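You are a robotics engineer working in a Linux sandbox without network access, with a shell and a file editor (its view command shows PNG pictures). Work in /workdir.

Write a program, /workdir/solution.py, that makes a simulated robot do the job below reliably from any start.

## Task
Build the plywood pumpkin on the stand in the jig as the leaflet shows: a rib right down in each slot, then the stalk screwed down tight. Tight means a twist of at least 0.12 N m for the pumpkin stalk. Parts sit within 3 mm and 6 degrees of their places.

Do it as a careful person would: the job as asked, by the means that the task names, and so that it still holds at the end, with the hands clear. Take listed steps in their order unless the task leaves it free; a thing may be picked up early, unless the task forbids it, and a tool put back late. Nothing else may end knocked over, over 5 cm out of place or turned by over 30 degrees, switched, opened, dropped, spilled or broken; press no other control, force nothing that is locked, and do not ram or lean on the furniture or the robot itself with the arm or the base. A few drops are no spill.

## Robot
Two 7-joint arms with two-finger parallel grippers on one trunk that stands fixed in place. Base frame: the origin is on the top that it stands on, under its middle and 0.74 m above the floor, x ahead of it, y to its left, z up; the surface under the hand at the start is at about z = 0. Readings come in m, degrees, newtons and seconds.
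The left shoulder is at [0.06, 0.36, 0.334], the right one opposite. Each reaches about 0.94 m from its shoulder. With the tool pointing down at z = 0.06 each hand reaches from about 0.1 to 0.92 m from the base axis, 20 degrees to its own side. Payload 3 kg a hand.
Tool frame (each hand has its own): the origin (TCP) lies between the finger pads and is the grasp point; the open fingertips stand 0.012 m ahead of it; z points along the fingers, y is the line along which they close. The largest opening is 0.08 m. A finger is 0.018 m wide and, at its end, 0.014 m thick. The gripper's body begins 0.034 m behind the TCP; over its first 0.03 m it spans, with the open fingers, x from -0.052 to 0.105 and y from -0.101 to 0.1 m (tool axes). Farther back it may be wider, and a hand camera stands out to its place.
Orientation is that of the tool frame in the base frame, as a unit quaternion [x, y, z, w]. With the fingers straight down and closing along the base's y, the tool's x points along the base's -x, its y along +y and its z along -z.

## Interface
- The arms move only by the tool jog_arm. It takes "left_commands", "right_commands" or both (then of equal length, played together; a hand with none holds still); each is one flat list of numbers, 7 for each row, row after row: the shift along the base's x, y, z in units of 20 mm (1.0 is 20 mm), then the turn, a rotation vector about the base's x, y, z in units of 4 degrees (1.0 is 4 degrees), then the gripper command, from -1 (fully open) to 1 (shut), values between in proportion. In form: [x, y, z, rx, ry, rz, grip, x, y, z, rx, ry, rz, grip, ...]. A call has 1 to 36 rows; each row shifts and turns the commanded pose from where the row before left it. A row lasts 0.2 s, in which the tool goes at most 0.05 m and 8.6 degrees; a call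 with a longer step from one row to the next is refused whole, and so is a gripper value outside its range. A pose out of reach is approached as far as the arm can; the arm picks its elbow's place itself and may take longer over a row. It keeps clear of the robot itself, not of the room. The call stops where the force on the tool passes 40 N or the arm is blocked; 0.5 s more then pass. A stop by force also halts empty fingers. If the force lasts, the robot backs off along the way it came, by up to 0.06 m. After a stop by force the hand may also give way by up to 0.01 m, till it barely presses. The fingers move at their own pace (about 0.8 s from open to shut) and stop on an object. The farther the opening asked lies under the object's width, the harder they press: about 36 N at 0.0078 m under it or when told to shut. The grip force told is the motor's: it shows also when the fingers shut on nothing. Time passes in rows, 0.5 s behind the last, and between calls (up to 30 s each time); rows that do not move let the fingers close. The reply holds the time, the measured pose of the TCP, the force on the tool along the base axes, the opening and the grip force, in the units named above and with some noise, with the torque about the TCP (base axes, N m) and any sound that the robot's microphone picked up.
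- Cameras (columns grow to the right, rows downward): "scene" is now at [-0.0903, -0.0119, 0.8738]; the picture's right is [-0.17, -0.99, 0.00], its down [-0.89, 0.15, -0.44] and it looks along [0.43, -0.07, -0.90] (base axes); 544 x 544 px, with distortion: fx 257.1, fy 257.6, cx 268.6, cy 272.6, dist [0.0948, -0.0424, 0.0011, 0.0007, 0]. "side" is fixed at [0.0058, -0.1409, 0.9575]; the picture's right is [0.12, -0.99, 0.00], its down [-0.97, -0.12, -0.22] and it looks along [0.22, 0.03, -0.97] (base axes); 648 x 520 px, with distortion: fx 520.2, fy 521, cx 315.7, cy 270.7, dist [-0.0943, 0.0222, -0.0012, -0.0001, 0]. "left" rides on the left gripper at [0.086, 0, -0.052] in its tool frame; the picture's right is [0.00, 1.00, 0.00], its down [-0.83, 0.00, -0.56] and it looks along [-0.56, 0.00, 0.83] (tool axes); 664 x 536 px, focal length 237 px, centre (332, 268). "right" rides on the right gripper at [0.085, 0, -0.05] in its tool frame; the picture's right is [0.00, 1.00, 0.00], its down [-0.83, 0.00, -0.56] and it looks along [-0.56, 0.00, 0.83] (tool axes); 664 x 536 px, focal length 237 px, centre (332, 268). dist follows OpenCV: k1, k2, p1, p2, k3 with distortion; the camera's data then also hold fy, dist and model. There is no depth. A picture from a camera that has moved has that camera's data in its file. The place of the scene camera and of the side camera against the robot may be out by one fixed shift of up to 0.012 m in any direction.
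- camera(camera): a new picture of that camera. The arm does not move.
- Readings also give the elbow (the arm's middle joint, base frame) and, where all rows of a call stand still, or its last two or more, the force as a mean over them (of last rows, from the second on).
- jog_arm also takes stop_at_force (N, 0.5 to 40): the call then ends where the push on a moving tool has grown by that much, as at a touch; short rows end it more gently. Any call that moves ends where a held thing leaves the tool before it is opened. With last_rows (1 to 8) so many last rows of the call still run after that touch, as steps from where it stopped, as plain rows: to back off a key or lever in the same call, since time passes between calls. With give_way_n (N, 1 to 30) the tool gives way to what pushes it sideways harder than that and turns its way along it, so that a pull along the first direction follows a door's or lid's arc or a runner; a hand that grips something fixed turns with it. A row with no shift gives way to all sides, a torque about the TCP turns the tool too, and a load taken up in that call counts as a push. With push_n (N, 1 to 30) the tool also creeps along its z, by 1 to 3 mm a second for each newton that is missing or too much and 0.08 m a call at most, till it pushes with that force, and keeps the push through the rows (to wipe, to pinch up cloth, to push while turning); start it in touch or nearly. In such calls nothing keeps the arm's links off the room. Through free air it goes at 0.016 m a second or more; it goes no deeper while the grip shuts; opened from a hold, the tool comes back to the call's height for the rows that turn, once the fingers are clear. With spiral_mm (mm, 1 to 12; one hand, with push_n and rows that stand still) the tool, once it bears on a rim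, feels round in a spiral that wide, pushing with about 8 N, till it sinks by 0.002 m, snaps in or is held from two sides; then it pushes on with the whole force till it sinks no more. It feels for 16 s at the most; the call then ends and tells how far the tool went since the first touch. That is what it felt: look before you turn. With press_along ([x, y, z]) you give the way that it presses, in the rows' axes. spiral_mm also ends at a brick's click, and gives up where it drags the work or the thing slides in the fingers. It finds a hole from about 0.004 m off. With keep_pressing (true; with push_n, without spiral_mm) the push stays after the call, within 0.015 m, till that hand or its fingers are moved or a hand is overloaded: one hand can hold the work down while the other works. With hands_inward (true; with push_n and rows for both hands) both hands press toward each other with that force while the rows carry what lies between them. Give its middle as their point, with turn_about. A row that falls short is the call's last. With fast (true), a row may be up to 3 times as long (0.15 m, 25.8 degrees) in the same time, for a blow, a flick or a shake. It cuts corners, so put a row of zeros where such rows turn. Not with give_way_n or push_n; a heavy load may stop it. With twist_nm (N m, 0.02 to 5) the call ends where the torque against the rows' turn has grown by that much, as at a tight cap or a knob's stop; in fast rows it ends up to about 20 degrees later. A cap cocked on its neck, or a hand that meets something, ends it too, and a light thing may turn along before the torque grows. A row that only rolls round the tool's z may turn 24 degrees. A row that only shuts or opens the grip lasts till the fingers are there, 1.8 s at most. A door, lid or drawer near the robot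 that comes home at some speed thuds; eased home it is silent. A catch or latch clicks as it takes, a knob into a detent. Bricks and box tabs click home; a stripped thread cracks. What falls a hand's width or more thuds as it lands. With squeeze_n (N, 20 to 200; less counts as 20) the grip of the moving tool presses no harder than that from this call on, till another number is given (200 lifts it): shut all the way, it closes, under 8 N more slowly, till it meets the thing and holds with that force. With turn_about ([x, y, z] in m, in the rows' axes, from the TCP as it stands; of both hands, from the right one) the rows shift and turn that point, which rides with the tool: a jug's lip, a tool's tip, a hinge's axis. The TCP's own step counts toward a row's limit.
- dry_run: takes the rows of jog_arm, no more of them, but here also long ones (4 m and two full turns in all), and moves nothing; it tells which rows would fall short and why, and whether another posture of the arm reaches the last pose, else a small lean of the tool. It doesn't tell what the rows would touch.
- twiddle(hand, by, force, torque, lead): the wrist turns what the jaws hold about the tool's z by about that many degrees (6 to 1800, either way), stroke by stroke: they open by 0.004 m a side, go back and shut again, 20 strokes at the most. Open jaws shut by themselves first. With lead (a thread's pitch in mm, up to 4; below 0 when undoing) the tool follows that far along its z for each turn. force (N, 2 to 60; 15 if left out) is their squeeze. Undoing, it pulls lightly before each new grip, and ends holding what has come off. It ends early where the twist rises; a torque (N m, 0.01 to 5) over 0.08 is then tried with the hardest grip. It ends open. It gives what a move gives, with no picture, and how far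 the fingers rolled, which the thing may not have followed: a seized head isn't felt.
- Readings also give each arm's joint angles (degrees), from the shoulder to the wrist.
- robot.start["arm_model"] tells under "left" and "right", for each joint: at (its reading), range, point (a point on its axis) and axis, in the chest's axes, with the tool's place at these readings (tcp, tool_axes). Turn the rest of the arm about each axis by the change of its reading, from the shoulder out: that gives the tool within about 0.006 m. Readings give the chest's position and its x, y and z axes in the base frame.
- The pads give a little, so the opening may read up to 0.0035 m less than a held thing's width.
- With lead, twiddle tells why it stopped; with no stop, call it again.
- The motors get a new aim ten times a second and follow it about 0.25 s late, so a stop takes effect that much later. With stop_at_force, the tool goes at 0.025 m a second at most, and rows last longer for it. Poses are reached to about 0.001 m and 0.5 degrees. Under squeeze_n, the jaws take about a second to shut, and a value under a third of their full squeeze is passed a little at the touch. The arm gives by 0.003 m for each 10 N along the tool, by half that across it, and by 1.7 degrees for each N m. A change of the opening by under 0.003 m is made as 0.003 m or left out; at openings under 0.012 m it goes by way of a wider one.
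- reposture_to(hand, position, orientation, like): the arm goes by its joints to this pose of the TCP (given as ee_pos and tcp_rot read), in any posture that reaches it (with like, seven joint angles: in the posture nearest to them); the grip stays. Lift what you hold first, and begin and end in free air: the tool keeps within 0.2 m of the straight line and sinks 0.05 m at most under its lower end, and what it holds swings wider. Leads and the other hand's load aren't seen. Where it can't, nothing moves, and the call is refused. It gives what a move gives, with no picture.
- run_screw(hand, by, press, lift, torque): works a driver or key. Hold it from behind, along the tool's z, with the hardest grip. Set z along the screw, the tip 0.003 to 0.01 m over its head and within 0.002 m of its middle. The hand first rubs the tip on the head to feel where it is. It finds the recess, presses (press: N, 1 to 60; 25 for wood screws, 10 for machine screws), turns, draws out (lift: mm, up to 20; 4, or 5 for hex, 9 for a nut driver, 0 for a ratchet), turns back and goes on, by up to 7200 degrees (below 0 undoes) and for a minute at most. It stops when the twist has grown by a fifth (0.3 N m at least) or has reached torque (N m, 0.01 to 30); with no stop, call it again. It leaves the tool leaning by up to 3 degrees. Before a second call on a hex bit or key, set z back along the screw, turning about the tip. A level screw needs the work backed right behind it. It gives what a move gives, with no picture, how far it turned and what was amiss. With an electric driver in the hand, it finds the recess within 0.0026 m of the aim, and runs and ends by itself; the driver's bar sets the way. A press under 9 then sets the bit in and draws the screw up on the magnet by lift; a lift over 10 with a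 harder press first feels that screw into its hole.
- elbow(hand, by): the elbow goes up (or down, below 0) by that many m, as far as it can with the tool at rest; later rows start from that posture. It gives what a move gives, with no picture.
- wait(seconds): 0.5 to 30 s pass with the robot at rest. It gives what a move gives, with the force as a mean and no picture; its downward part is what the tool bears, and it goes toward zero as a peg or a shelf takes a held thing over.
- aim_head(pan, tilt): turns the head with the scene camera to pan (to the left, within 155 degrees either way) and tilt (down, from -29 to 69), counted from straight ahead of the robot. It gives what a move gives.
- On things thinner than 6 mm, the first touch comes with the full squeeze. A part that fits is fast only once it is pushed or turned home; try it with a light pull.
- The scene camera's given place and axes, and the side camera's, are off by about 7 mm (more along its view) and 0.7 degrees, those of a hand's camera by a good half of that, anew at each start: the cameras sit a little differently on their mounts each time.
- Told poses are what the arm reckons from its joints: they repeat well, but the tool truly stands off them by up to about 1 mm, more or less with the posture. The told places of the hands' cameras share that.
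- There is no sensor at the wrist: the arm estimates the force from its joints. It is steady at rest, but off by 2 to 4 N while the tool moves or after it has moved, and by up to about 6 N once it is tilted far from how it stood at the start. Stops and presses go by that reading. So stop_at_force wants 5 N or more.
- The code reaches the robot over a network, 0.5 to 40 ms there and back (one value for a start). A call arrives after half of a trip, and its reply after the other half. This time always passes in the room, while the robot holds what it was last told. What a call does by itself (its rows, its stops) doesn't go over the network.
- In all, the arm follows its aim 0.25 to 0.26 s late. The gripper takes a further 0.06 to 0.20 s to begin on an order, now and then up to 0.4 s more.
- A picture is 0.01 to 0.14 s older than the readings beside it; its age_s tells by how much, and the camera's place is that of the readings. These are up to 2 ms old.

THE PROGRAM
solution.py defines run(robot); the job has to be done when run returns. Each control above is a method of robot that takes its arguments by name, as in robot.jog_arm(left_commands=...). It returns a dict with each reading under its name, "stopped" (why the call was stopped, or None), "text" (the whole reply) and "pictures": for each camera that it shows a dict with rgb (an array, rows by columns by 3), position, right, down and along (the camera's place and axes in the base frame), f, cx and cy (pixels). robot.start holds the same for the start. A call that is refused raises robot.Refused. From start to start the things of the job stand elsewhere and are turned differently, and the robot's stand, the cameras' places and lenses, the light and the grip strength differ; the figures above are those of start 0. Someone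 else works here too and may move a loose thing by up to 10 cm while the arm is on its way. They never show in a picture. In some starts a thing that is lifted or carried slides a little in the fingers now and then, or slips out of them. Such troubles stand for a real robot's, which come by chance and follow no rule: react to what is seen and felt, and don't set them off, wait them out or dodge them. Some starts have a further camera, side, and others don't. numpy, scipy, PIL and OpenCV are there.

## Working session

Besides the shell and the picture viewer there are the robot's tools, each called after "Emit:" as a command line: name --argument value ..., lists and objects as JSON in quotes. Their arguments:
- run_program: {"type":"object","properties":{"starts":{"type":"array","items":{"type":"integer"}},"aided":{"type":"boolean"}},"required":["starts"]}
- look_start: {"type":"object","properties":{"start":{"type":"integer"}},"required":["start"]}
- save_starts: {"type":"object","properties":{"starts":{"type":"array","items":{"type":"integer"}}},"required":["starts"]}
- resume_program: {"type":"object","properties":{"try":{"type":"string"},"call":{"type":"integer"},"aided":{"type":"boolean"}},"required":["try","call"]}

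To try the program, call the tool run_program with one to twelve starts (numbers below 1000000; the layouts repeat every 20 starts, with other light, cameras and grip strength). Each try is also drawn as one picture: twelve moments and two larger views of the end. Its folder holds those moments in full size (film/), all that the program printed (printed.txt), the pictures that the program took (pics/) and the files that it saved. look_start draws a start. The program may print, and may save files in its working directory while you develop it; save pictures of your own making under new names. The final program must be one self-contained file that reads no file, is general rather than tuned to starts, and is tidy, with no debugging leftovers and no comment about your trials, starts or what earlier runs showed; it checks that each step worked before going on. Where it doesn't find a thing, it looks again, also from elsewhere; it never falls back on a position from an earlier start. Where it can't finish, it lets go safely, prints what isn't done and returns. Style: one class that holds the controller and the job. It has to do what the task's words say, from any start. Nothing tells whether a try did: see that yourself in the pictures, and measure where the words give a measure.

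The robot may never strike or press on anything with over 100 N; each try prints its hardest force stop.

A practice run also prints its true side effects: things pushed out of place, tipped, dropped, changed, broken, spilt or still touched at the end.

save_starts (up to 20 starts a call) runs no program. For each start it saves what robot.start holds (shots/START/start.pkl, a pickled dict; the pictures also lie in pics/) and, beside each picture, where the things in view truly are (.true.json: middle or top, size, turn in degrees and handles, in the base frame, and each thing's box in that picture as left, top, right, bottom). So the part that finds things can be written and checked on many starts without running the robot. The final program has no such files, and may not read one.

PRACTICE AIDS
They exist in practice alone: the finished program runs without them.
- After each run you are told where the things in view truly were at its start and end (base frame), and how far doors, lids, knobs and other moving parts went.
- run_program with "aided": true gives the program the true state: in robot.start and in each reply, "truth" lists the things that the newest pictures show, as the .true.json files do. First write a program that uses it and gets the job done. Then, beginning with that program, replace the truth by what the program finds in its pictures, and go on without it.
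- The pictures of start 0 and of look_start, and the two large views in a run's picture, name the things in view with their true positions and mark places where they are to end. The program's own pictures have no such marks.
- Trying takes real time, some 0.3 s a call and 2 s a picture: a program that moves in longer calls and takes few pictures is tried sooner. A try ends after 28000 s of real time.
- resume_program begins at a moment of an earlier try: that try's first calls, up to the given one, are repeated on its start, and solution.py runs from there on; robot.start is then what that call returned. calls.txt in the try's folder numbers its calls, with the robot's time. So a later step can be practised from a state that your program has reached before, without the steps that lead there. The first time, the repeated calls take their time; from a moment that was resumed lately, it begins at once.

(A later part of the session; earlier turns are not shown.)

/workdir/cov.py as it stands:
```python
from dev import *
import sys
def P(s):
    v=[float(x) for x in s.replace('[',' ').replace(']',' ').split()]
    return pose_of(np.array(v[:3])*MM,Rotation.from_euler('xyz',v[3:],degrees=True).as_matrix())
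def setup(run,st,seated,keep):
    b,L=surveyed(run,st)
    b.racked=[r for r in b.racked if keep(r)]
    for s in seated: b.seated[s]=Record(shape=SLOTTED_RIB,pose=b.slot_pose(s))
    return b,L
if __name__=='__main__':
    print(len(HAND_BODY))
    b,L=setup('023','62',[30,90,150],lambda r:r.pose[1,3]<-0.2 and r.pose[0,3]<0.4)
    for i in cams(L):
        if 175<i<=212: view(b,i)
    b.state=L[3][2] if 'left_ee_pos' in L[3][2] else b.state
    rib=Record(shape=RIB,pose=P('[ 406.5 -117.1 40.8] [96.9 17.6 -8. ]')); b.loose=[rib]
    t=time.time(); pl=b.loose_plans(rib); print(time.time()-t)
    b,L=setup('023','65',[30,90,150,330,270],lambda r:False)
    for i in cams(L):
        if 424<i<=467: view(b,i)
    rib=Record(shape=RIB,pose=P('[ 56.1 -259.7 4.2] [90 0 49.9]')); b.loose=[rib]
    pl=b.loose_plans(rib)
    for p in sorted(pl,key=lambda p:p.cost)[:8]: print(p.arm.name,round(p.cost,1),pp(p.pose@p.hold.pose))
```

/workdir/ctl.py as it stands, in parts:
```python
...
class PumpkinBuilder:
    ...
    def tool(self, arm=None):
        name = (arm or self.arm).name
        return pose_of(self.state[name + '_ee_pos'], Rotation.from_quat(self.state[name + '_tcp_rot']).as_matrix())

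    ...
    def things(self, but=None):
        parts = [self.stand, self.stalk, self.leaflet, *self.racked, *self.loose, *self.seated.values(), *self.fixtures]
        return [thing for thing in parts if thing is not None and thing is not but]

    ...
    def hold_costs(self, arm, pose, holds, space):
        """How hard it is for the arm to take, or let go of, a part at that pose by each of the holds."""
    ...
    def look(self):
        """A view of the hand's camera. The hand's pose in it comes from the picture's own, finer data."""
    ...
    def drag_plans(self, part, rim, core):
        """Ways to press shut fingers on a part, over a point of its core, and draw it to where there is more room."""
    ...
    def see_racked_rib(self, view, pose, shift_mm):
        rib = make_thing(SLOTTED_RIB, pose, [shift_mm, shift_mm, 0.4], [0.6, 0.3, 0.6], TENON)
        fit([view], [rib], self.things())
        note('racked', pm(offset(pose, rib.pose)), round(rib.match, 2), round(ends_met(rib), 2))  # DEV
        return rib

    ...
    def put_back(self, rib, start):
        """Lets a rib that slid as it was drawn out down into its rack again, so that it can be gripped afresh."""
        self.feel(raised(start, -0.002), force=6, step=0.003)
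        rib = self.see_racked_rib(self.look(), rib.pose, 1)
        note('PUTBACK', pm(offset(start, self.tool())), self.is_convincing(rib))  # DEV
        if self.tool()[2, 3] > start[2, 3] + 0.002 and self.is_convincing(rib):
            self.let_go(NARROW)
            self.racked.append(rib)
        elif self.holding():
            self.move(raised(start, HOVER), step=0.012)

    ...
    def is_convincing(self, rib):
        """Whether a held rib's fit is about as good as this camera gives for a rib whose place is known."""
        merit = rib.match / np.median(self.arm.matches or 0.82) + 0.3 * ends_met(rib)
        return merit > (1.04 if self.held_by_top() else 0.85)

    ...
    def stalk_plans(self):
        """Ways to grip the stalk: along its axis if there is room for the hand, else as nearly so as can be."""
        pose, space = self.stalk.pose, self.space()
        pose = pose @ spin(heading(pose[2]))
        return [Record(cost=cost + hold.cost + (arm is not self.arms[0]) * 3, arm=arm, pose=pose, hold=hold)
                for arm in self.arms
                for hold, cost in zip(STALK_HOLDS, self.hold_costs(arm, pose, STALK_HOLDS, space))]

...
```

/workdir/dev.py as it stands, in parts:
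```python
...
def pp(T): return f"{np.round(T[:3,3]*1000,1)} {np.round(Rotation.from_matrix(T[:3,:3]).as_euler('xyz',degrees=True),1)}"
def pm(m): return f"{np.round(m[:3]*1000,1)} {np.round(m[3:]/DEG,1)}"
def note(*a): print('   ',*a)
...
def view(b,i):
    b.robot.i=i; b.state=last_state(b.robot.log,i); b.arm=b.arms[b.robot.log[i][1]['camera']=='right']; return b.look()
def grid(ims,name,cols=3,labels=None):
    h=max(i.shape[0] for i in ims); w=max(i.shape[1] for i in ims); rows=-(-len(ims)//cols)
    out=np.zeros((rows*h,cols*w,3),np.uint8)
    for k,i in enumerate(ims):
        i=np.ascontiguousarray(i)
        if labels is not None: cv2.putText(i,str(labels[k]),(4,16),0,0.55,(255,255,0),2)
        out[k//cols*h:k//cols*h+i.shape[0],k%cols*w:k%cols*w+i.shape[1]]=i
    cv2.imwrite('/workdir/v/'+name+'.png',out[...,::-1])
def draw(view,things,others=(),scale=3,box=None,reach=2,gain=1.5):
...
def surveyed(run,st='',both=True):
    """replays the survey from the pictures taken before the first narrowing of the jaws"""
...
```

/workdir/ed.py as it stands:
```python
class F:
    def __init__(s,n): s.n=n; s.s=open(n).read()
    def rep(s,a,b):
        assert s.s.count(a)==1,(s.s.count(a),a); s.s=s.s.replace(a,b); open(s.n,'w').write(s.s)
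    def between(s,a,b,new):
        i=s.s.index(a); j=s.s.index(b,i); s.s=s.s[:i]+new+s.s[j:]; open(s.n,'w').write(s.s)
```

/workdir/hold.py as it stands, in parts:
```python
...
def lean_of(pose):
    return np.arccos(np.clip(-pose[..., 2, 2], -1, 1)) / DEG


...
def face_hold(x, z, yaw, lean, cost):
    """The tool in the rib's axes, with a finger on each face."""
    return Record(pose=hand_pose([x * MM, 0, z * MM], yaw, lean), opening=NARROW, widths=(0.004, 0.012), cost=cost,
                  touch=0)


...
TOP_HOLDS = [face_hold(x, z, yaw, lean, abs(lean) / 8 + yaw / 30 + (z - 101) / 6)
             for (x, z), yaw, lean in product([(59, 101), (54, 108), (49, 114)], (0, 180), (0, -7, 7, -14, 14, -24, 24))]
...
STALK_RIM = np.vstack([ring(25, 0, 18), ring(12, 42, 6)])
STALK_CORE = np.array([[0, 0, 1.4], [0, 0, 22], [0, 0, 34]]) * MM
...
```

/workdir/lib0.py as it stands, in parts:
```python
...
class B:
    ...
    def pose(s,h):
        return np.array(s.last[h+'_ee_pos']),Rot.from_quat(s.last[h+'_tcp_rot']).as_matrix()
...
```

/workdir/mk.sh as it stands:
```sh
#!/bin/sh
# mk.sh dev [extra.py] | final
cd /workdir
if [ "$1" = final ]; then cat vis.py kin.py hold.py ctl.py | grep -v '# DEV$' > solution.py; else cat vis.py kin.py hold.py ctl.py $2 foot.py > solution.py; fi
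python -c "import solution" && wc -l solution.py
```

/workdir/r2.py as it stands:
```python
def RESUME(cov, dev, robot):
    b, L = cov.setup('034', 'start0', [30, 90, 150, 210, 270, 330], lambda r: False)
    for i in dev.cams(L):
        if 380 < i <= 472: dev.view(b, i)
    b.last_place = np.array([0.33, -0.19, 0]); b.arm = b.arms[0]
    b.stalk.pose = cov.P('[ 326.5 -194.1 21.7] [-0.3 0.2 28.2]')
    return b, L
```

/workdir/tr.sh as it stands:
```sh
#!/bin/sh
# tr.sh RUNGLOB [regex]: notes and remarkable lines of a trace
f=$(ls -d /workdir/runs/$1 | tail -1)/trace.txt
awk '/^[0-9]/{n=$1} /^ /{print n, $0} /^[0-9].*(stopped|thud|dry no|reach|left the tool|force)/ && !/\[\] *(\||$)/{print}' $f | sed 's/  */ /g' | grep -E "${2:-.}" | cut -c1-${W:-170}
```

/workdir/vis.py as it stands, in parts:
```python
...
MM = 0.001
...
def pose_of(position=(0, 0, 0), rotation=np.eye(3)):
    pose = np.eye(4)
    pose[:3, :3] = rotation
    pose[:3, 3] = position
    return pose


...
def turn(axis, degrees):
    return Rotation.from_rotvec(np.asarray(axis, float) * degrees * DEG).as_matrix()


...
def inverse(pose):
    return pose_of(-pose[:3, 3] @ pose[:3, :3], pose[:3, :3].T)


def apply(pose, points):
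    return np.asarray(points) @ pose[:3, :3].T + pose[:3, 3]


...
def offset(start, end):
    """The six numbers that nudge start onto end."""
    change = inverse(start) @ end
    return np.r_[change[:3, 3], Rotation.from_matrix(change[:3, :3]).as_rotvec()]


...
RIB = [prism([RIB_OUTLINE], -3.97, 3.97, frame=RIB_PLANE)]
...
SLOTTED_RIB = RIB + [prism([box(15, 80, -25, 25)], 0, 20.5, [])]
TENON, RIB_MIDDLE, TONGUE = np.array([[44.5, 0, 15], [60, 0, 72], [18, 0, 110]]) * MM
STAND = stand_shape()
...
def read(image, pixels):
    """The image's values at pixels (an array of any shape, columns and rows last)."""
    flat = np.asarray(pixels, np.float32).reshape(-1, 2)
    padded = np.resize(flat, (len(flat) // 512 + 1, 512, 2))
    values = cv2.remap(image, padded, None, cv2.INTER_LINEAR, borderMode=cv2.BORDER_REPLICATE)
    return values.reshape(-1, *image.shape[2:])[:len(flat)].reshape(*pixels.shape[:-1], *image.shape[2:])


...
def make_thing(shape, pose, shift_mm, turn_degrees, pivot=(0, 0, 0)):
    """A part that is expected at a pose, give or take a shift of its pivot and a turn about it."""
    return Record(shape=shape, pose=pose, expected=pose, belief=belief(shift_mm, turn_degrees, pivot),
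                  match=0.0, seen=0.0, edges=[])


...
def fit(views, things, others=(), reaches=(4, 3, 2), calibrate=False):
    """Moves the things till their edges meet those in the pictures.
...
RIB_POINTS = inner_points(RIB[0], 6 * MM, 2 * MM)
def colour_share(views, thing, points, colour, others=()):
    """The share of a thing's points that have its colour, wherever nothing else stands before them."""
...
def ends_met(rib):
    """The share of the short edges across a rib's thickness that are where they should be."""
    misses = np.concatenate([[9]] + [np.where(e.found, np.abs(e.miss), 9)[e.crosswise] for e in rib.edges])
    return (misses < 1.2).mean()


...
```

```bash
cd /workdir; W=200 ./tr.sh 035_start111 | grep "stand " | head -40 | cut -c1-100; cat dev.py | head -90
```

```text
101 stand [-0.3 -0.1 0.5] [0. 0. 0.2] 0.85 427
106 stand [0.2 0.5 0.4] [ 0. 0. -0.] 0.79 434
124 stand [-0.1 -0.4 -0.1] [ 0.1 -0. -0.1] 0.92 440
129 stand [ 0.1 -0.5 -0.2] [0. 0. 0.] 0.91 417
163 stand [ 0.5 0.5 -0.2] [-0.1 0. -0.1] 0.87 350
177 stand [ 0.1 0.1 -0.4] [ 0. 0. -0.1] 0.89 350
194 stand [ 0.4 -0.2 0.1] [-0. 0. 0.1] 0.87 375
234 stand [ 0.1 -0.2 0.1] [ 0. -0. 0.] 0.9 348
248 stand [-0.1 0.1 -0.1] [ 0. 0. -0.] 0.87 341
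265 stand [ 0.2 -0.2 -0.1] [-0. 0. -0.1] 0.88 324
276 stand [0.1 0.3 0.2] [ 0. -0. 0.1] 0.75 356
290 stand [0.1 0. 0.1] [-0. -0. 0.] 0.79 346
449 stand [-0.3 -0.3 -0.1] [ 0. 0. -0.1] 0.95 104
459 stand [-0.3 0.3 -0.1] [0. 0. 0.1] 0.91 104
471 stand [-0.3 -0.1 -0.1] [0. 0. 0.] 0.91 104
493 stand [ 1.3 0.5 -0.1] [-0. -0. -0.2] 0.96 134
505 stand [ 0.2 -0.2 -0.1] [-0. -0. 0.] 0.95 134
522 stand [-0. -0.1 -0. ] [-0. 0. 0.] 0.97 139
528 stand [-0.4 0.3 0.2] [-0. -0. 0.1] 0.79 224
553 stand [ 0.4 -0.2 0.1] [ 0.1 -0. 0.3] 0.88 319
558 stand [ 0.4 -0.1 -0.1] [ 0. 0. -0.] 0.89 327
576 stand [-0.6 0.2 0. ] [-0.1 -0. -0.1] 0.88 288
581 stand [-0.2 -0.3 0.4] [-0. -0. 0.1] 0.89 297
599 stand [-0.3 0.2 0. ] [-0. 0. 0.] 0.94 302
605 stand [-0.1 0. -0.5] [-0.1 0. 0. ] 0.94 261
621 stand [0.4 0.5 0. ] [ 0. 0. -0.1] 0.86 738
657 stand [-0.3 0.1 0.2] [-0. -0. 0.1] 0.85 222
659 stand [ 0.4 -0.3 0. ] [-0. -0. 0.1] 0.84 189
661 stand [-0.8 -0.2 0. ] [-0. -0. -0.6] 0.83 164
663 stand [0.4 0.3 0. ] [-0. 0. 0.2] 0.78 169
665 stand [ 0.1 -0.1 -0. ] [ 0. -0. 0.2] 0.79 163
690 stand [-0.9 0.1 -0.2] [0. 0. 0.2] 0.85 456
import pickle,glob,sys,time
exec(''.join(open('/workdir/'+n+'.py').read() for n in ('vis','kin','hold','ctl')))
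np.set_printoptions(suppress=True,linewidth=190,legacy='1.25')
def pp(T): return f"{np.round(T[:3,3]*1000,1)} {np.round(Rotation.from_matrix(T[:3,:3]).as_euler('xyz',degrees=True),1)}"
def pm(m): return f"{np.round(m[:3]*1000,1)} {np.round(m[3:]/DEG,1)}"
def note(*a): print('   ',*a)
def spy(run,st=''):
    start,log=pickle.load(open(glob.glob(f'/workdir/runs/{run}*{st}/spy.pkl')[0],'rb')); return start,[None]+log
def spic(log,i,cam=None):
    P=log[i][2]['pictures']; p=dict(P[cam] if cam else next(iter(P.values()))); p['rgb']=cv2.imdecode(p['rgb'],-1); return p
def last_state(log,i):
    while 'left_ee_pos' not in log[i][2] or log[i][0]=='dry_run': i-=1
    return log[i][2]
def cams(log,name=None): return [i for i in range(1,len(log)) if log[i][0]=='camera' and name in (None,log[i][1]['camera'])]
class Fake:
    Refused=ValueError
    def __init__(s,start,log): s.start,s.log,s.i=start,log,0
    def camera(s,camera): return {'pictures':{camera:spic(s.log,s.i)}}
def builder(run,st=''):
    start,log=spy(run,st); return PumpkinBuilder(Fake(start,log)),log
def view(b,i):
    b.robot.i=i; b.state=last_state(b.robot.log,i); b.arm=b.arms[b.robot.log[i][1]['camera']=='right']; return b.look()
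def grid(ims,name,cols=3,labels=None):
    h=max(i.shape[0] for i in ims); w=max(i.shape[1] for i in ims); rows=-(-len(ims)//cols)
    out=np.zeros((rows*h,cols*w,3),np.uint8)
    for k,i in enumerate(ims):
        i=np.ascontiguousarray(i)
        if labels is not None: cv2.putText(i,str(labels[k]),(4,16),0,0.55,(255,255,0),2)
        out[k//cols*h:k//cols*h+i.shape[0],k%cols*w:k%cols*w+i.shape[1]]=i
    cv2.imwrite('/workdir/v/'+name+'.png',out[...,::-1])
def draw(view,things,others=(),scale=3,box=None,reach=2,gain=1.5):
    im=(255*(view.rgb/255.*gain).clip(0,1)**0.8).astype(np.uint8)
    cam=camera_of(view); E=[]
    for t in things:
        e=find_edges(view,cam,t,[o for o in [*things,*others] if o is not t],reach)
        if e: E.append((e,project(view,cam,apply(t.pose,e.points))))
    if box is None:
        if not E: return im
        P=np.vstack([p for _,p in E]); box=np.r_[(P.min(0)-12).clip(0),P.max(0)+12].astype(int)
    x0,y0,x1,y1=box; im=im[y0:y1,x0:x1]
    if scale>20: scale=scale/max(im.shape[:2])
    im=cv2.resize(im,None,fx=scale,fy=scale,interpolation=cv2.INTER_CUBIC)
    for e,P in E:
        for p,f,m in zip(P,e.found,e.miss):
            q=((p-[x0,y0]+0.5)*scale-0.5)*16
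            cv2.circle(im,(int(q[0]),int(q[1])),18,(0,255,0) if f and abs(m)<0.5 else (255,255,0) if f and abs(m)<1 else (255,0,255),-1,cv2.LINE_AA,4)
    return im
def joints(L,lo=1,hi=None,by=20):
    last={}
    for i in range(lo,hi or len(L)):
        n,k,r=L[i]
        if n in('jog_arm','twiddle','reposture_to','elbow'):
            h=k.get('hand') or ('left' if 'left_commands' in k else 'right'); q=np.array(r[h+'_joint angles'])
            if h not in last or np.abs(q-last[h]).max()>by:
                R=Rotation.from_quat(r[h+'_tcp_rot']).as_matrix(); last[h]=q
                print(i,h[0],np.round(np.array(r[h+'_ee_pos'])*1000).astype(int),int(heading(-R[:,0])),'lean',int(np.arccos(min(1,-R[2,2]))/DEG),q.round().astype(int),np.round(r[h+'_elbow'],2),[l[:150] for l in r['text'].split('\n') if 'reach' in l])
def surveyed(run,st='',both=True):
    """replays the survey from the pictures taken before the first narrowing of the jaws"""
    b,L=builder(run,st)
    end=next((i for i in range(1,len(L)) if L[i][0]=='jog_arm' and min(L[i][2]['left_gripper_width'],L[i][2]['right_gripper_width'])<0.06),len(L))
    for name in ('left','right')[:1+both]:
        V=[view(b,i) for i in cams(L,name) if i<end]
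        if not V: continue
        rest=[V[1:],[]] if name=='left' else [V,[]]
        b.look_round=lambda *a,**k: rest.pop(0)
        views=V[:1] if name=='left' else []
        b.calibrate(views,find_stand(V[0],V[0].tool[:3,3],0.4) if name=='left' else b.stand)
        if name=='left': b.take_stock(views); b.views=views
    del b.look_round
    return b,L
def true_rib(L,i): return [t for t in L[i][2]['truth'] if 'rib' in t['name']]
```

```bash
cd /workdir; for r in runs/0[23]*; do [ -f $r/trace.txt ] && grep -H -B4 -A1 "PUTBACK" $r/trace.txt | grep "racked\|PUTBACK" | sed 's/runs.//; s/.trace.txt//' | cut -c1-120; done | tail -40; for s in 101 106; do ./tr.sh 035_start$s | grep -A14 PUTBACK | cut -c1-170; done
```

```text
023_start63-    racked [-0.4 -0.8 -0. ] [-0.1 -0.   0.1] 0.4 0.42
023_start63:    PUTBACK [  0.4   0.2 -38.9] [-0.  -0.2  0.3] False
030_start80-    racked [ 0.1 -0.   0.1] [-0.1  0.1  0. ] 0.91 0.92
030_start80:    PUTBACK [ -0.3   0.3 -18.3] [-0.2 -0.2 -0.1] True
032_start13-    racked [ 0.5 -0.3  0.1] [-0.2  0.  -0. ] 0.66 0.46
032_start13:    PUTBACK [  0.1   0.3 -32.4] [-0.1  0.   0.1] False
034_start17-    racked [ 0.5 -0.5 -0. ] [0. 0. 0.] 0.93 0.89
034_start17:    PUTBACK [ -0.1   0.  -18.5] [ 0.1 -0.1  0.1] True
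034_start18-    racked [0.9 0.  0.1] [ 0.3  0.  -0.5] 0.68 0.33
034_start18:    PUTBACK [ -0.4  -0.4 -30.2] [ 0.2 -0.2  0.2] False
034_start18-    racked [-0.2 -0.6  0.1] [-0.4  0.1 -0.2] 0.88 0.44
034_start18:    PUTBACK [ -0.2   0.6 -20.2] [-0.   0.  -0.1] True
035_start101-    racked [0.4 0.2 0.1] [ 0.4  0.  -0.1] 0.6 0.23
035_start101:    PUTBACK [  0.5  -0.6 -30.3] [ 0.2 -0.1 -0.1] False
035_start106-    racked [ 0.1 -0.1  0.1] [0.2 0.  0.3] 0.73 0.85
035_start106:    PUTBACK [ -0.1  -0.2 -24.7] [-0.  -0.1 -0.1] False
035_start111-    racked [ 0.3 -0.   0. ] [0.2 0.  0.1] 0.71 0.62
035_start111:    PUTBACK [ -0.   -0.8 -30.1] [-0.  -0.  -0.1] False
122 PUTBACK [ 0.5 -0.6 -30.3] [ 0.2 -0.1 -0.1] False
124 held [([[0.0, 0.0, -0.0], [0.0, -0.4, -0.0]], 0.26, 0.0), ([[-0.5, -0.0, -1.2], [-0.4, -0.1, -1.2]], 0.32, 0.69)]
137 SHOWN (array([ 44. , 1.2, 129.4]), '[ -1.5 -0.2 -21.4] [0.4 7.6 0. ]', 0.95)
137 own view [ 0. 0.3 -0.4] [ 0.2 -0.1 0. ] 0.88 0.94
137 carry 1
140 stand [-0.1 0.3 0.1] [-0. 0. -0.1] 0.93 475
140 held [([[-0.0, 0.2, -0.0], [-0.0, -0.0, -0.0]], 0.93, 0.89), ([[0.6, 0.0, -0.1], [0.2, -0.0, -0.3]], 0.93, 0.89)]
142 jogr t164.7 [365.4 -90.3 129.9] w0.0075 F[-1.8, -1.8, -1.1] ['stop_at_force'] ['row 14 : the force on the tool changed by as much as was ask'] 
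142 gap 0.1 [[0.4, 0.1], [0.6, -0.2]]
145 stand [-0. -0. -0.1] [ 0. -0. 0.1] 0.92 479
145 check 90 [-0. -0. 0.8] 0.76 58
151 plan right 20.8 hold [ 59. 0. 101.] [180. 0. 180.] 0.024 lean 0 [54.1, 6.3, 6.1, 140.4, -1.7, 33.5, -28.5]
152 racked [0.3 0.1 0. ] [ 0.2 0. -0. ] 0.9 0.92
157 racked [0.3 0.3 0.1] [ 0.1 -0. -0.1] 0.93 0.92
159 held [([[0.0, 0.1, 0.0], [0.0, -0.0, 0.0]], 0.92, 0.92), ([[-0.0, 0.1, 0.1], [-0.1, -0.0, 0.1]], 0.93, 0.92)]
147 PUTBACK [ -0.1 -0.2 -24.7] [-0. -0.1 -0.1] False
149 held [([[0.0, 0.2, 0.0], [0.0, -0.5, 0.0]], 0.35, 0.22), ([[0.4, 0.2, -0.4], [0.1, -0.5, -0.5]], 0.35, 0.11)]
162 SHOWN (array([ 54.9, 1.3, 125.1]), '[ -1.5 0.1 -21.6] [0.7 2.6 0.1]', 0.92)
162 own view [ 0.4 0.3 -0.3] [ 0.1 -0.3 0. ] 0.93 0.85
162 carry 1
165 stand [-0.3 0.2 0.4] [-0.1 -0. -0.1] 0.93 349
165 held [([[0.0, -0.0, -0.0], [0.0, -0.0, -0.0]], 0.89, 0.78), ([[-0.3, 0.0, -0.0], [0.2, -0.0, 0.1]], 0.91, 0.78)]
167 jogr t194.7 [ 317.5 -107.5 125.3] w0.0076 F[-1.1, -0.7, 1.0] ['stop_at_force'] ['row 13 : the force on the tool changed by as much as was ask'] 
167 gap 0.1 [[-0.1, -0.6], [-0.0, -0.6]]
170 stand [ 0.1 -0.2 -0.4] [ 0. 0. -0.] 0.92 352
170 check 150 [ 0.1 -0.1 0.6] 0.9 63
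176 plan right 20.4 hold [ 59. 0. 101.] [180. 0. 180.] 0.024 lean 0 [-13.8, -10.5, 20.1, 161.0, 7.3, 29.3, 89.4]
177 racked [-0.3 -0.3 0.1] [0.1 0.1 0.1] 0.93 0.92
182 racked [-0.1 0.4 -0. ] [ 0.2 0.1 -0.1] 0.93 0.89
184 held [([[-0.0, 0.1, -0.0], [-0.0, -0.0, -0.0]], 0.94, 0.89), ([[-0.0, 0.1, -0.2], [0.1, -0.0, -0.1]], 0.94, 0.89)]
```

```bash
cd /workdir; cat > t45.py <<'E'
from dev import *
import dev,re
dev.note=lambda *a:None
ims=[];labs=[]
for run,st in [('035','start111'),('035','start101'),('035','start106'),('034','start18'),('032','start13'),('023','start63')]:
    T=open(glob.glob(f'/workdir/runs/{run}*{st}/trace.txt')[0]).read().split('\n')
    k=next(i for i,l in enumerate(T) if 'PUTBACK' in l and 'False' in l)
    n=next(int(l.split()[0]) for l in T[k::-1] if l.endswith('cam'))
    b,L=surveyed(run,st)
    v=view(b,n)
    rib=min(b.racked,key=lambda r:np.linalg.norm(apply(r.pose,[0.059,0,0.1])[:2]-v.tool[:2,3]))
    b.racked=[r for r in b.racked if r is not rib and colour_share([v],r,RIB_POINTS,'orange')>0.6]
    a=make_thing(SLOTTED_RIB,rib.pose,[1,1,0.4],[0.6,0.3,0.6],TENON); fit([v],[a],b.things())
    best=[]
    for tilt,up in product((-8,-4,0,4,8),(0,3,6,11)):
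        c=make_thing(SLOTTED_RIB[:1],rib.pose,[1.5,0.7,6],[0.6,4,0.6],TENON)
        c.pose=rib.pose@pose_of(TENON+[0,0,up*MM],turn([0,1,0],tilt))@pose_of(-TENON)
        fit([v],[c],b.things()+[Record(shape=SLOTTED_RIB[1:],pose=rib.pose)],reaches=(5,3,2,2)); best.append(c)
    c=max(best,key=match_of)
    print(run,st,n,round(a.match,2),round(ends_met(a),2),'loose',round(c.match,2),round(ends_met(c),2),np.round((apply(inverse(rib.pose)@c.pose,np.array([TENON,TONGUE]))-[TENON,TONGUE])*1000,1).tolist(),pm(offset(rib.pose,c.pose)), 'F',L[n-1][2][b.arm.name+'_contact_force'])
    ims+= [draw(v,[a],b.things(),420),draw(v,[c],b.things(),420)]; labs+=[st,'loose']
grid(ims,'pb',6,labs)
E
python t45.py
```

```text
035 start111 145 0.7 0.62 loose 0.89 0.77 [[-0.0, 0.6, -1.6], [5.5, 0.3, -0.3]] [-0.8  0.7  1. ] [ 0.2  3.3 -0.2] F [1.3, -3.0, 1.3]
035 start101 122 0.56 0.38 loose 0.93 0.92 [[0.1, -0.4, 2.4], [12.8, -1.1, 5.0]] [-1.4 -0.5  8.3] [0.4 7.5 0.2] F [1.4, 0.1, -0.2]
035 start106 147 0.7 0.62 loose 0.91 0.92 [[-0.2, -0.4, 0.6], [4.3, -0.9, 1.8]] [-0.8 -0.5  2.7] [0.3 2.6 0.1] F [0.0, 0.6, 1.4]
034 start18 274 0.63 0.31 loose 0.9 0.92 [[-1.3, -0.2, 1.5], [3.5, 0.2, 2.7]] [-2.  -0.1  3.8] [-0.2  2.9 -0.2] F [0.8, -0.5, 2.2]
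032 start13 275 0.57 0.42 loose 0.94 0.92 [[-0.7, 0.1, 2.2], [5.0, 0.7, 3.6]] [-1.5  0.3  4.9] [-0.2  3.4 -0.3] F [-2.2, 1.2, -1.4]
023 start63 250 0.37 0.23 loose 0.62 0.62 [[0.7, -0.5, 12.0], [1.0, -0.5, 12.1]] [ 0.7 -0.3 12.1] [ 0.1  0.2 -0.2] F [0.1, 0.7, -0.4]
```

View /workdir/v/pb.png

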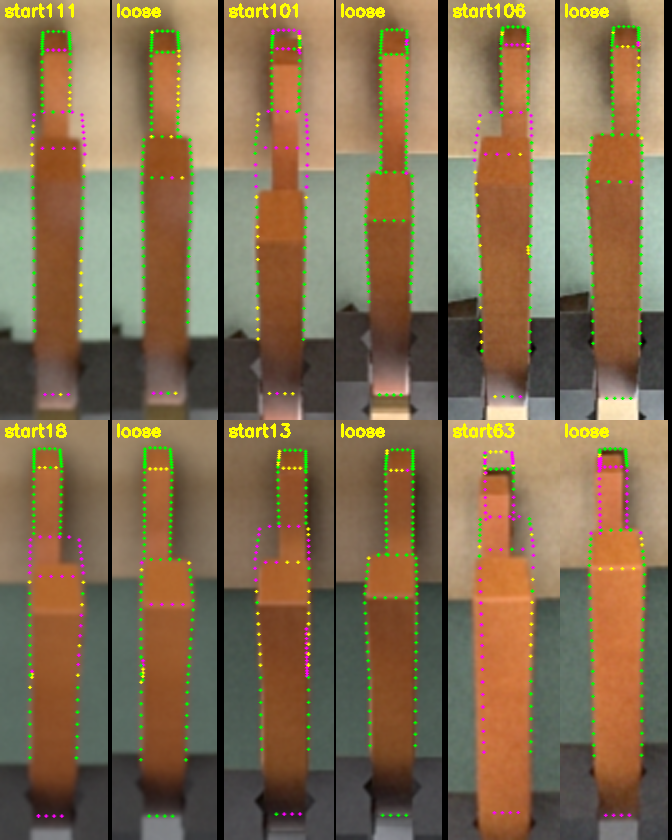

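```bash
cd /workdir; cat > t46.py <<'E'
from cov import *
import dev,re
dev.note=lambda *a:None
b,L=setup('035','start111',[30,90],lambda r:r.pose[1,3]<-0.2)
print(b.seated.keys(), pp(b.stand.pose))
ims=[]
hold=face_hold(49,114,0,-24,0).pose
for n in (437,447,449,459,491,493,505,522):
    v=view(b,n)
    r=make_thing(RIB,v.tool@inverse(hold),[2,0.5,2],[0.5,1.5,0.5],hold[:3,3]); fit([v],[r],b.things(),reaches=(5,3,2,2))
    s=make_thing(STAND,b.stand.pose,[1.5,1.5,0.4],[0.08,0.08,0.8]); fit([v],[s],b.things(but=b.stand)+[r])
    print(n,b.arm.name,np.round((apply(hold@inverse(v.tool)@r.pose,np.array([TENON,TONGUE]))-[TENON,TONGUE])*1000,1).tolist(),round(r.match,2),round(r.seen),round(ends_met(r),2),pp(s.pose),round(s.match,2),round(s.seen))
    if n in (449,493,522): ims.append(draw(v,[r,s],b.things(but=b.stand),2,box=(170,60,500,445)))
grid(ims,'pb',3)
E
python t46.py
```

```text
dict_keys([30, 90]) [ 364.7 -134.4   -0. ] [ 0.  -0.  -0.1]
437 right [[-0.6, -0.7, 0.3], [-0.5, -0.2, 0.3]] 0.22 138 0.18 [ 364.9 -134.8    0. ] [ 0.  -0.  -0.2] 0.47 22
447 right [[1.3, -0.1, -0.2], [0.5, 0.1, -0.4]] 0.21 130 0.24 [ 365.6 -134.6   -0. ] [ 0. -0. -0.] 0.9 76
449 right [[-1.2, -0.7, 0.1], [-0.6, -0.1, 0.2]] 0.16 134 0.06 [ 365.4 -134.8   -0.1] [ 0. -0. -0.] 0.84 119
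459 right [[-1.6, -0.6, 0.0], [-0.9, -0.1, 0.2]] 0.14 134 0.18 [ 365.2 -134.5   -0.1] [ 0. -0.  0.] 0.84 117
491 right [[-0.3, -0.4, -0.3], [-0.2, 0.1, -0.3]] 0.18 131 0.06 [ 366.3 -134.    -0. ] [ 0.  -0.  -0.2] 0.95 97
493 right [[-0.6, -0.5, 0.2], [-0.4, 0.0, 0.2]] 0.17 134 0.06 [ 366.3 -134.1   -0.1] [ 0.  -0.  -0.1] 0.9 149
505 right [[-0.6, -0.5, -0.4], [-0.4, 0.1, -0.4]] 0.16 130 0.12 [ 366.3 -134.3   -0.1] [ 0.  -0.  -0.1] 0.92 140
522 right [[-0.5, -0.5, 0.1], [-0.4, 0.0, 0.2]] 0.15 134 0.0 [ 366.2 -134.4   -0. ] [ 0.  -0.  -0.1] 0.9 151
```

View /workdir/v/pb.png

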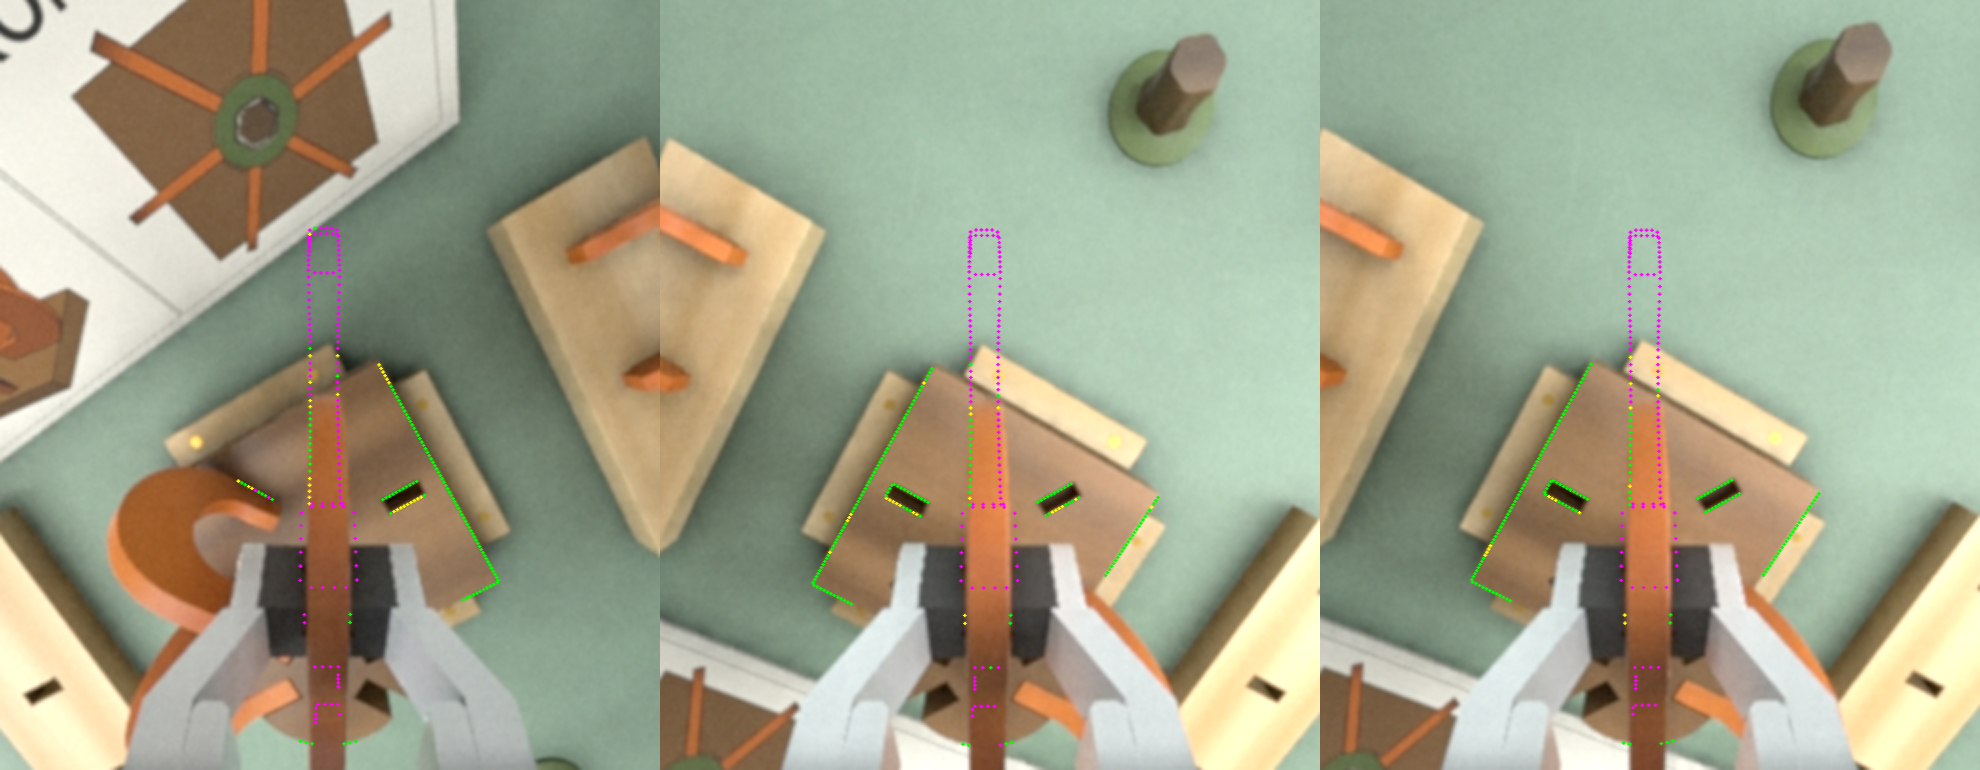

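```bash
cd /workdir; cat > e7.py <<'E'
from ed import F
f=F('ctl.py')
f.rep("""        rib = self.see_racked_rib(self.look(), rib.pose, 1)
        note('PUTBACK', pm(offset(start, self.tool())), self.is_convincing(rib))  # DEV
        if self.tool()[2, 3] > start[2, 3] + 0.002 and self.is_convincing(rib):
""","""        view, leans = self.look(), (-4, 0, 4, 8)
        tries = [make_thing(SLOTTED_RIB, rib.pose, [1.5, 0.7, 4], [0.6, 4, 0.6], TENON) for _ in leans]
        for seen, lean in zip(tries, leans):
            seen.pose = rib.pose @ pose_of(TENON, turn([0, 1, 0], lean)) @ pose_of(-TENON)
            fit([view], [seen], self.things(), reaches=(5, 3, 2, 2))
        seen = max(tries, key=match_of)
        entered = np.linalg.norm(apply(seen.pose, TENON) - apply(rib.pose, TENON)) < 0.005
        note('PUTBACK', pm(offset(start, self.tool())), pm(offset(rib.pose, seen.pose)), round(seen.match, 2), entered, self.is_convincing(seen))  # DEV
        if entered and self.tool()[2, 3] > start[2, 3] + 0.002 and self.is_convincing(seen):
""")
E
python e7.py; cat > t44.py <<'E'
from why import *
import cov,dev,time
exec(open('r2.py').read())
b,L=RESUME(cov,dev,None)
b.state=L[471][2]
for out in ([270],[210],[210,270]):
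    keep=dict(b.seated)
    for s in out:
        space=b.space(); print('take',s,[np.round(np.sort(b.hold_costs(a,b.seated[s].pose,TOP_HOLDS,space))[:2],1) for a in b.arms]); del b.seated[s]
    pl=[p for p in b.stalk_plans() if p.cost<np.inf]
    print(out,len(pl))
    for p in sorted(pl,key=lambda p:p.cost)[:5]: print('  ',p.arm.name,round(p.cost,1),pp(p.pose@p.hold.pose),round(lean_of(p.pose@p.hold.pose)))
    pl=[p for p in b.drag_plans(b.stalk,STALK_RIM,STALK_CORE) if p.cost<np.inf]
    for p in sorted(pl,key=lambda p:p.cost)[:5]: print('  drag',p.arm.name,round(p.cost,1),pp(p.pose@p.hold.pose),round(lean_of(p.pose@p.hold.pose)))
    b.seated=keep
E
./mk.sh dev; python t44.py
```

```text
2175 solution.py
    survey 10 [-1.7 -2.3  2.9] [ 0.  -0.  -0.3] [ 364.6 -135.6    0. ] [-0. -0. -0.] [0.92, 0.96, 0.95, 0.95, 0.96, 0.95, 0.96] [ 169.  -247.9   -0.4] [  0.1  -0.  -21.6] ('[493.8 -90.5   0.9] [-0.1 -0.1  5.2]', 0.93) [0.65, 0.49]
take 270 [array([0.2, 0.2]), array([0.9, 1. ])]
[270] 18
   left 21.8 [ 326.2 -197.4   50.3] [-180.   -44.6   84.5] 45
   left 22.2 [ 326.2 -197.4   59.3] [-180.   -44.6   84.5] 45
   left 23.7 [ 327.3 -197.4   50.3] [-179.8  -44.7  102.4] 45
   left 23.8 [ 327.3 -197.3   59.3] [-179.8  -44.7  102.4] 45
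   left 24.5 [ 326.1 -197.9   49.7] [-180.   -52.6   84.5] 53
    drag plans 42 [-89.8 -89.7 -89.6 -89.6]
  drag left -89.8 [ 326.4 -193.4   81.1] [180.  34. -80.] 34
  drag left -89.7 [ 326.4 -193.4   81.1] [180. -34. 100.] 34
  drag left -89.6 [ 326.4 -193.1   80.7] [180.  34. -80.] 34
  drag left -89.6 [ 326.4 -193.2   80.7] [180.  34. -80.] 34
  drag left -89.5 [ 326.4 -193.1   80.7] [180. -34. 100.] 34
take 210 [array([0.2, 0.2]), array([1.1, 1.3])]
[210] 5
   left 39.3 [ 324.2 -196.6   50.3] [179.7 -44.7  48.7] 45
   left 39.5 [ 324.2 -196.5   59.3] [179.7 -44.7  48.7] 45
   left 50.1 [ 323.9 -196.9   49.7] [179.7 -52.7  48.8] 53
   left 50.6 [ 323.9 -196.9   58.7] [179.7 -52.7  48.8] 53
   right 70.7 [ 323.9 -196.9   49.7] [179.7 -52.7  48.8] 53
    drag plans 45 [-90.6 -90.3 -90.3 -83.5]
  drag left -90.6 [ 330.2 -191.    80.3] [180. -18.  40.] 18
  drag left -90.3 [ 330.2 -190.8   79.9] [180. -18.  40.] 18
  drag left -90.3 [ 330.2 -190.8   79.9] [180. -18.  40.] 18
  drag left -83.5 [ 327.2 -193.8   81.1] [180. -34.  20.] 34
  drag left -83.4 [ 327.2 -193.6   80.7] [180. -34.  20.] 34
take 210 [array([0.2, 0.2]), array([1.1, 1.3])]
take 270 [array([0.2, 0.2]), array([0.9, 1. ])]
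[210, 270] 87
   left 14.6 [ 326.5 -193.9   51.7] [-179.9   21.7 -110.5] 22
   left 15.6 [ 326.5 -193.9   51.7] [-180.    21.6  -95.5] 22
   left 15.7 [ 326.5 -193.9   57.7] [-180.    31.6  -95.5] 32
   left 15.8 [ 326.5 -193.9   51.7] [-179.8   21.7 -125.4] 22
   left 15.8 [ 326.5 -193.9   57.7] [179.8 -31.7  54.6] 32
    drag plans 63 [-91.7 -91.5 -91.5 -91.5]
  drag left -91.7 [ 327.3 -189.3   80.3] [180. -18.  80.] 18
  drag left -91.5 [ 327.4 -189.1   79.9] [180. -18.  80.] 18
  drag left -91.5 [ 327.4 -189.2   79.9] [180. -18.  80.] 18
  drag left -91.5 [ 330.2 -191.    80.3] [180. -18.  40.] 18
  drag left -91.3 [ 330.2 -190.8   79.9] [180. -18.  40.] 18
```

Emit:
run_program --starts '[111,101]' --aided true

```text
start 111: the program ran to its end; ended at 631 s after 401 calls; force stops 0; side effects: none; picture: runs/036_start111/film.png
truly, at the start (base frame, m): pumpkin rib middle [0.3, 0.051, 0.067], turned 90.0 degrees; pumpkin rib middle [0.365, 0.051, 0.067], turned 90.0 degrees; pumpkin rib middle [0.43, 0.051, 0.067], turned 90.0 degrees; pumpkin rib middle [0.3, -0.321, 0.067], turned -90.0 degrees; pumpkin rib middle [0.365, -0.321, 0.067], turned -90.0 degrees; pumpkin rib middle [0.43, -0.321, 0.067], turned -90.0 degrees; pumpkin stalk middle [0.141, -0.166, 0.021], turned 18.0 degrees; pumpkin leaflet middle [0.587, -0.071, 0.133], turned -85.0 degrees; slotted oak stand middle [0.365, -0.135, 0.064], turned -90.0 degrees; bow-tie wedge middle [0.395, 0.2, 0.007], turned -20.0 degrees
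truly, at the end (base frame, m): pumpkin rib middle [0.321, -0.11, 0.067], turned 151.0 degrees; pumpkin rib middle [0.365, -0.085, 0.067], turned 91.0 degrees; pumpkin rib middle [0.408, -0.11, 0.067], turned 31.0 degrees; pumpkin rib middle [0.322, -0.161, 0.067], turned -149.0 degrees; pumpkin rib middle [0.365, -0.185, 0.067], turned -90.0 degrees; pumpkin rib middle [0.409, -0.16, 0.067], turned -30.0 degrees; pumpkin stalk middle [0.365, -0.135, 0.139], turned -129.0 degrees
Done: six ribs are down in their slots and the stalk is tight.
-0.3752 NOT LOST FOUND PUTBACK pecks 9

start 101: the program ran to its end; ended at 503 s after 304 calls; force stops 0; side effects: none; picture: runs/036_start101/film.png
truly, at the start (base frame, m): pumpkin rib middle [0.3, 0.051, 0.067], turned 90.0 degrees; pumpkin rib middle [0.365, 0.051, 0.067], turned 90.0 degrees; pumpkin rib middle [0.43, 0.051, 0.067], turned 90.0 degrees; pumpkin rib middle [0.3, -0.321, 0.067], turned -90.0 degrees; pumpkin rib middle [0.365, -0.321, 0.067], turned -90.0 degrees; pumpkin rib middle [0.43, -0.321, 0.067], turned -90.0 degrees; pumpkin stalk middle [0.187, -0.118, 0.021], turned -105.0 degrees; pumpkin leaflet middle [0.615, -0.135, 0.133], turned -90.0 degrees; bow-tie wedge middle [0.395, 0.2, 0.007], turned -20.0 degrees; slotted oak stand middle [0.365, -0.135, 0.064], turned -90.0 degrees; bow-tie wedge middle [0.325, 0.2, 0.007], turned -120.0 degrees; grooved frame rail middle [0.36, 0.27, 0.011], turned 0.0 degrees; grooved frame rail middle [0.36, 0.34, 0.011], turned 0.0 degrees
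truly, at the end (base frame, m): pumpkin rib middle [0.322, -0.109, 0.067], turned 150.0 degrees; pumpkin rib middle [0.366, -0.084, 0.067], turned 89.0 degrees; pumpkin rib middle [0.409, -0.11, 0.067], turned 30.0 degrees; pumpkin rib middle [0.321, -0.159, 0.067], turned -150.0 degrees; pumpkin rib middle [0.364, -0.185, 0.067], turned -90.0 degrees; pumpkin rib middle [0.408, -0.16, 0.067], turned -31.0 degrees; pumpkin stalk middle [0.365, -0.135, 0.139], turned 49.0 degrees
Done: six ribs are down in their slots and the stalk is tight.
-0.376  pecks 7
```

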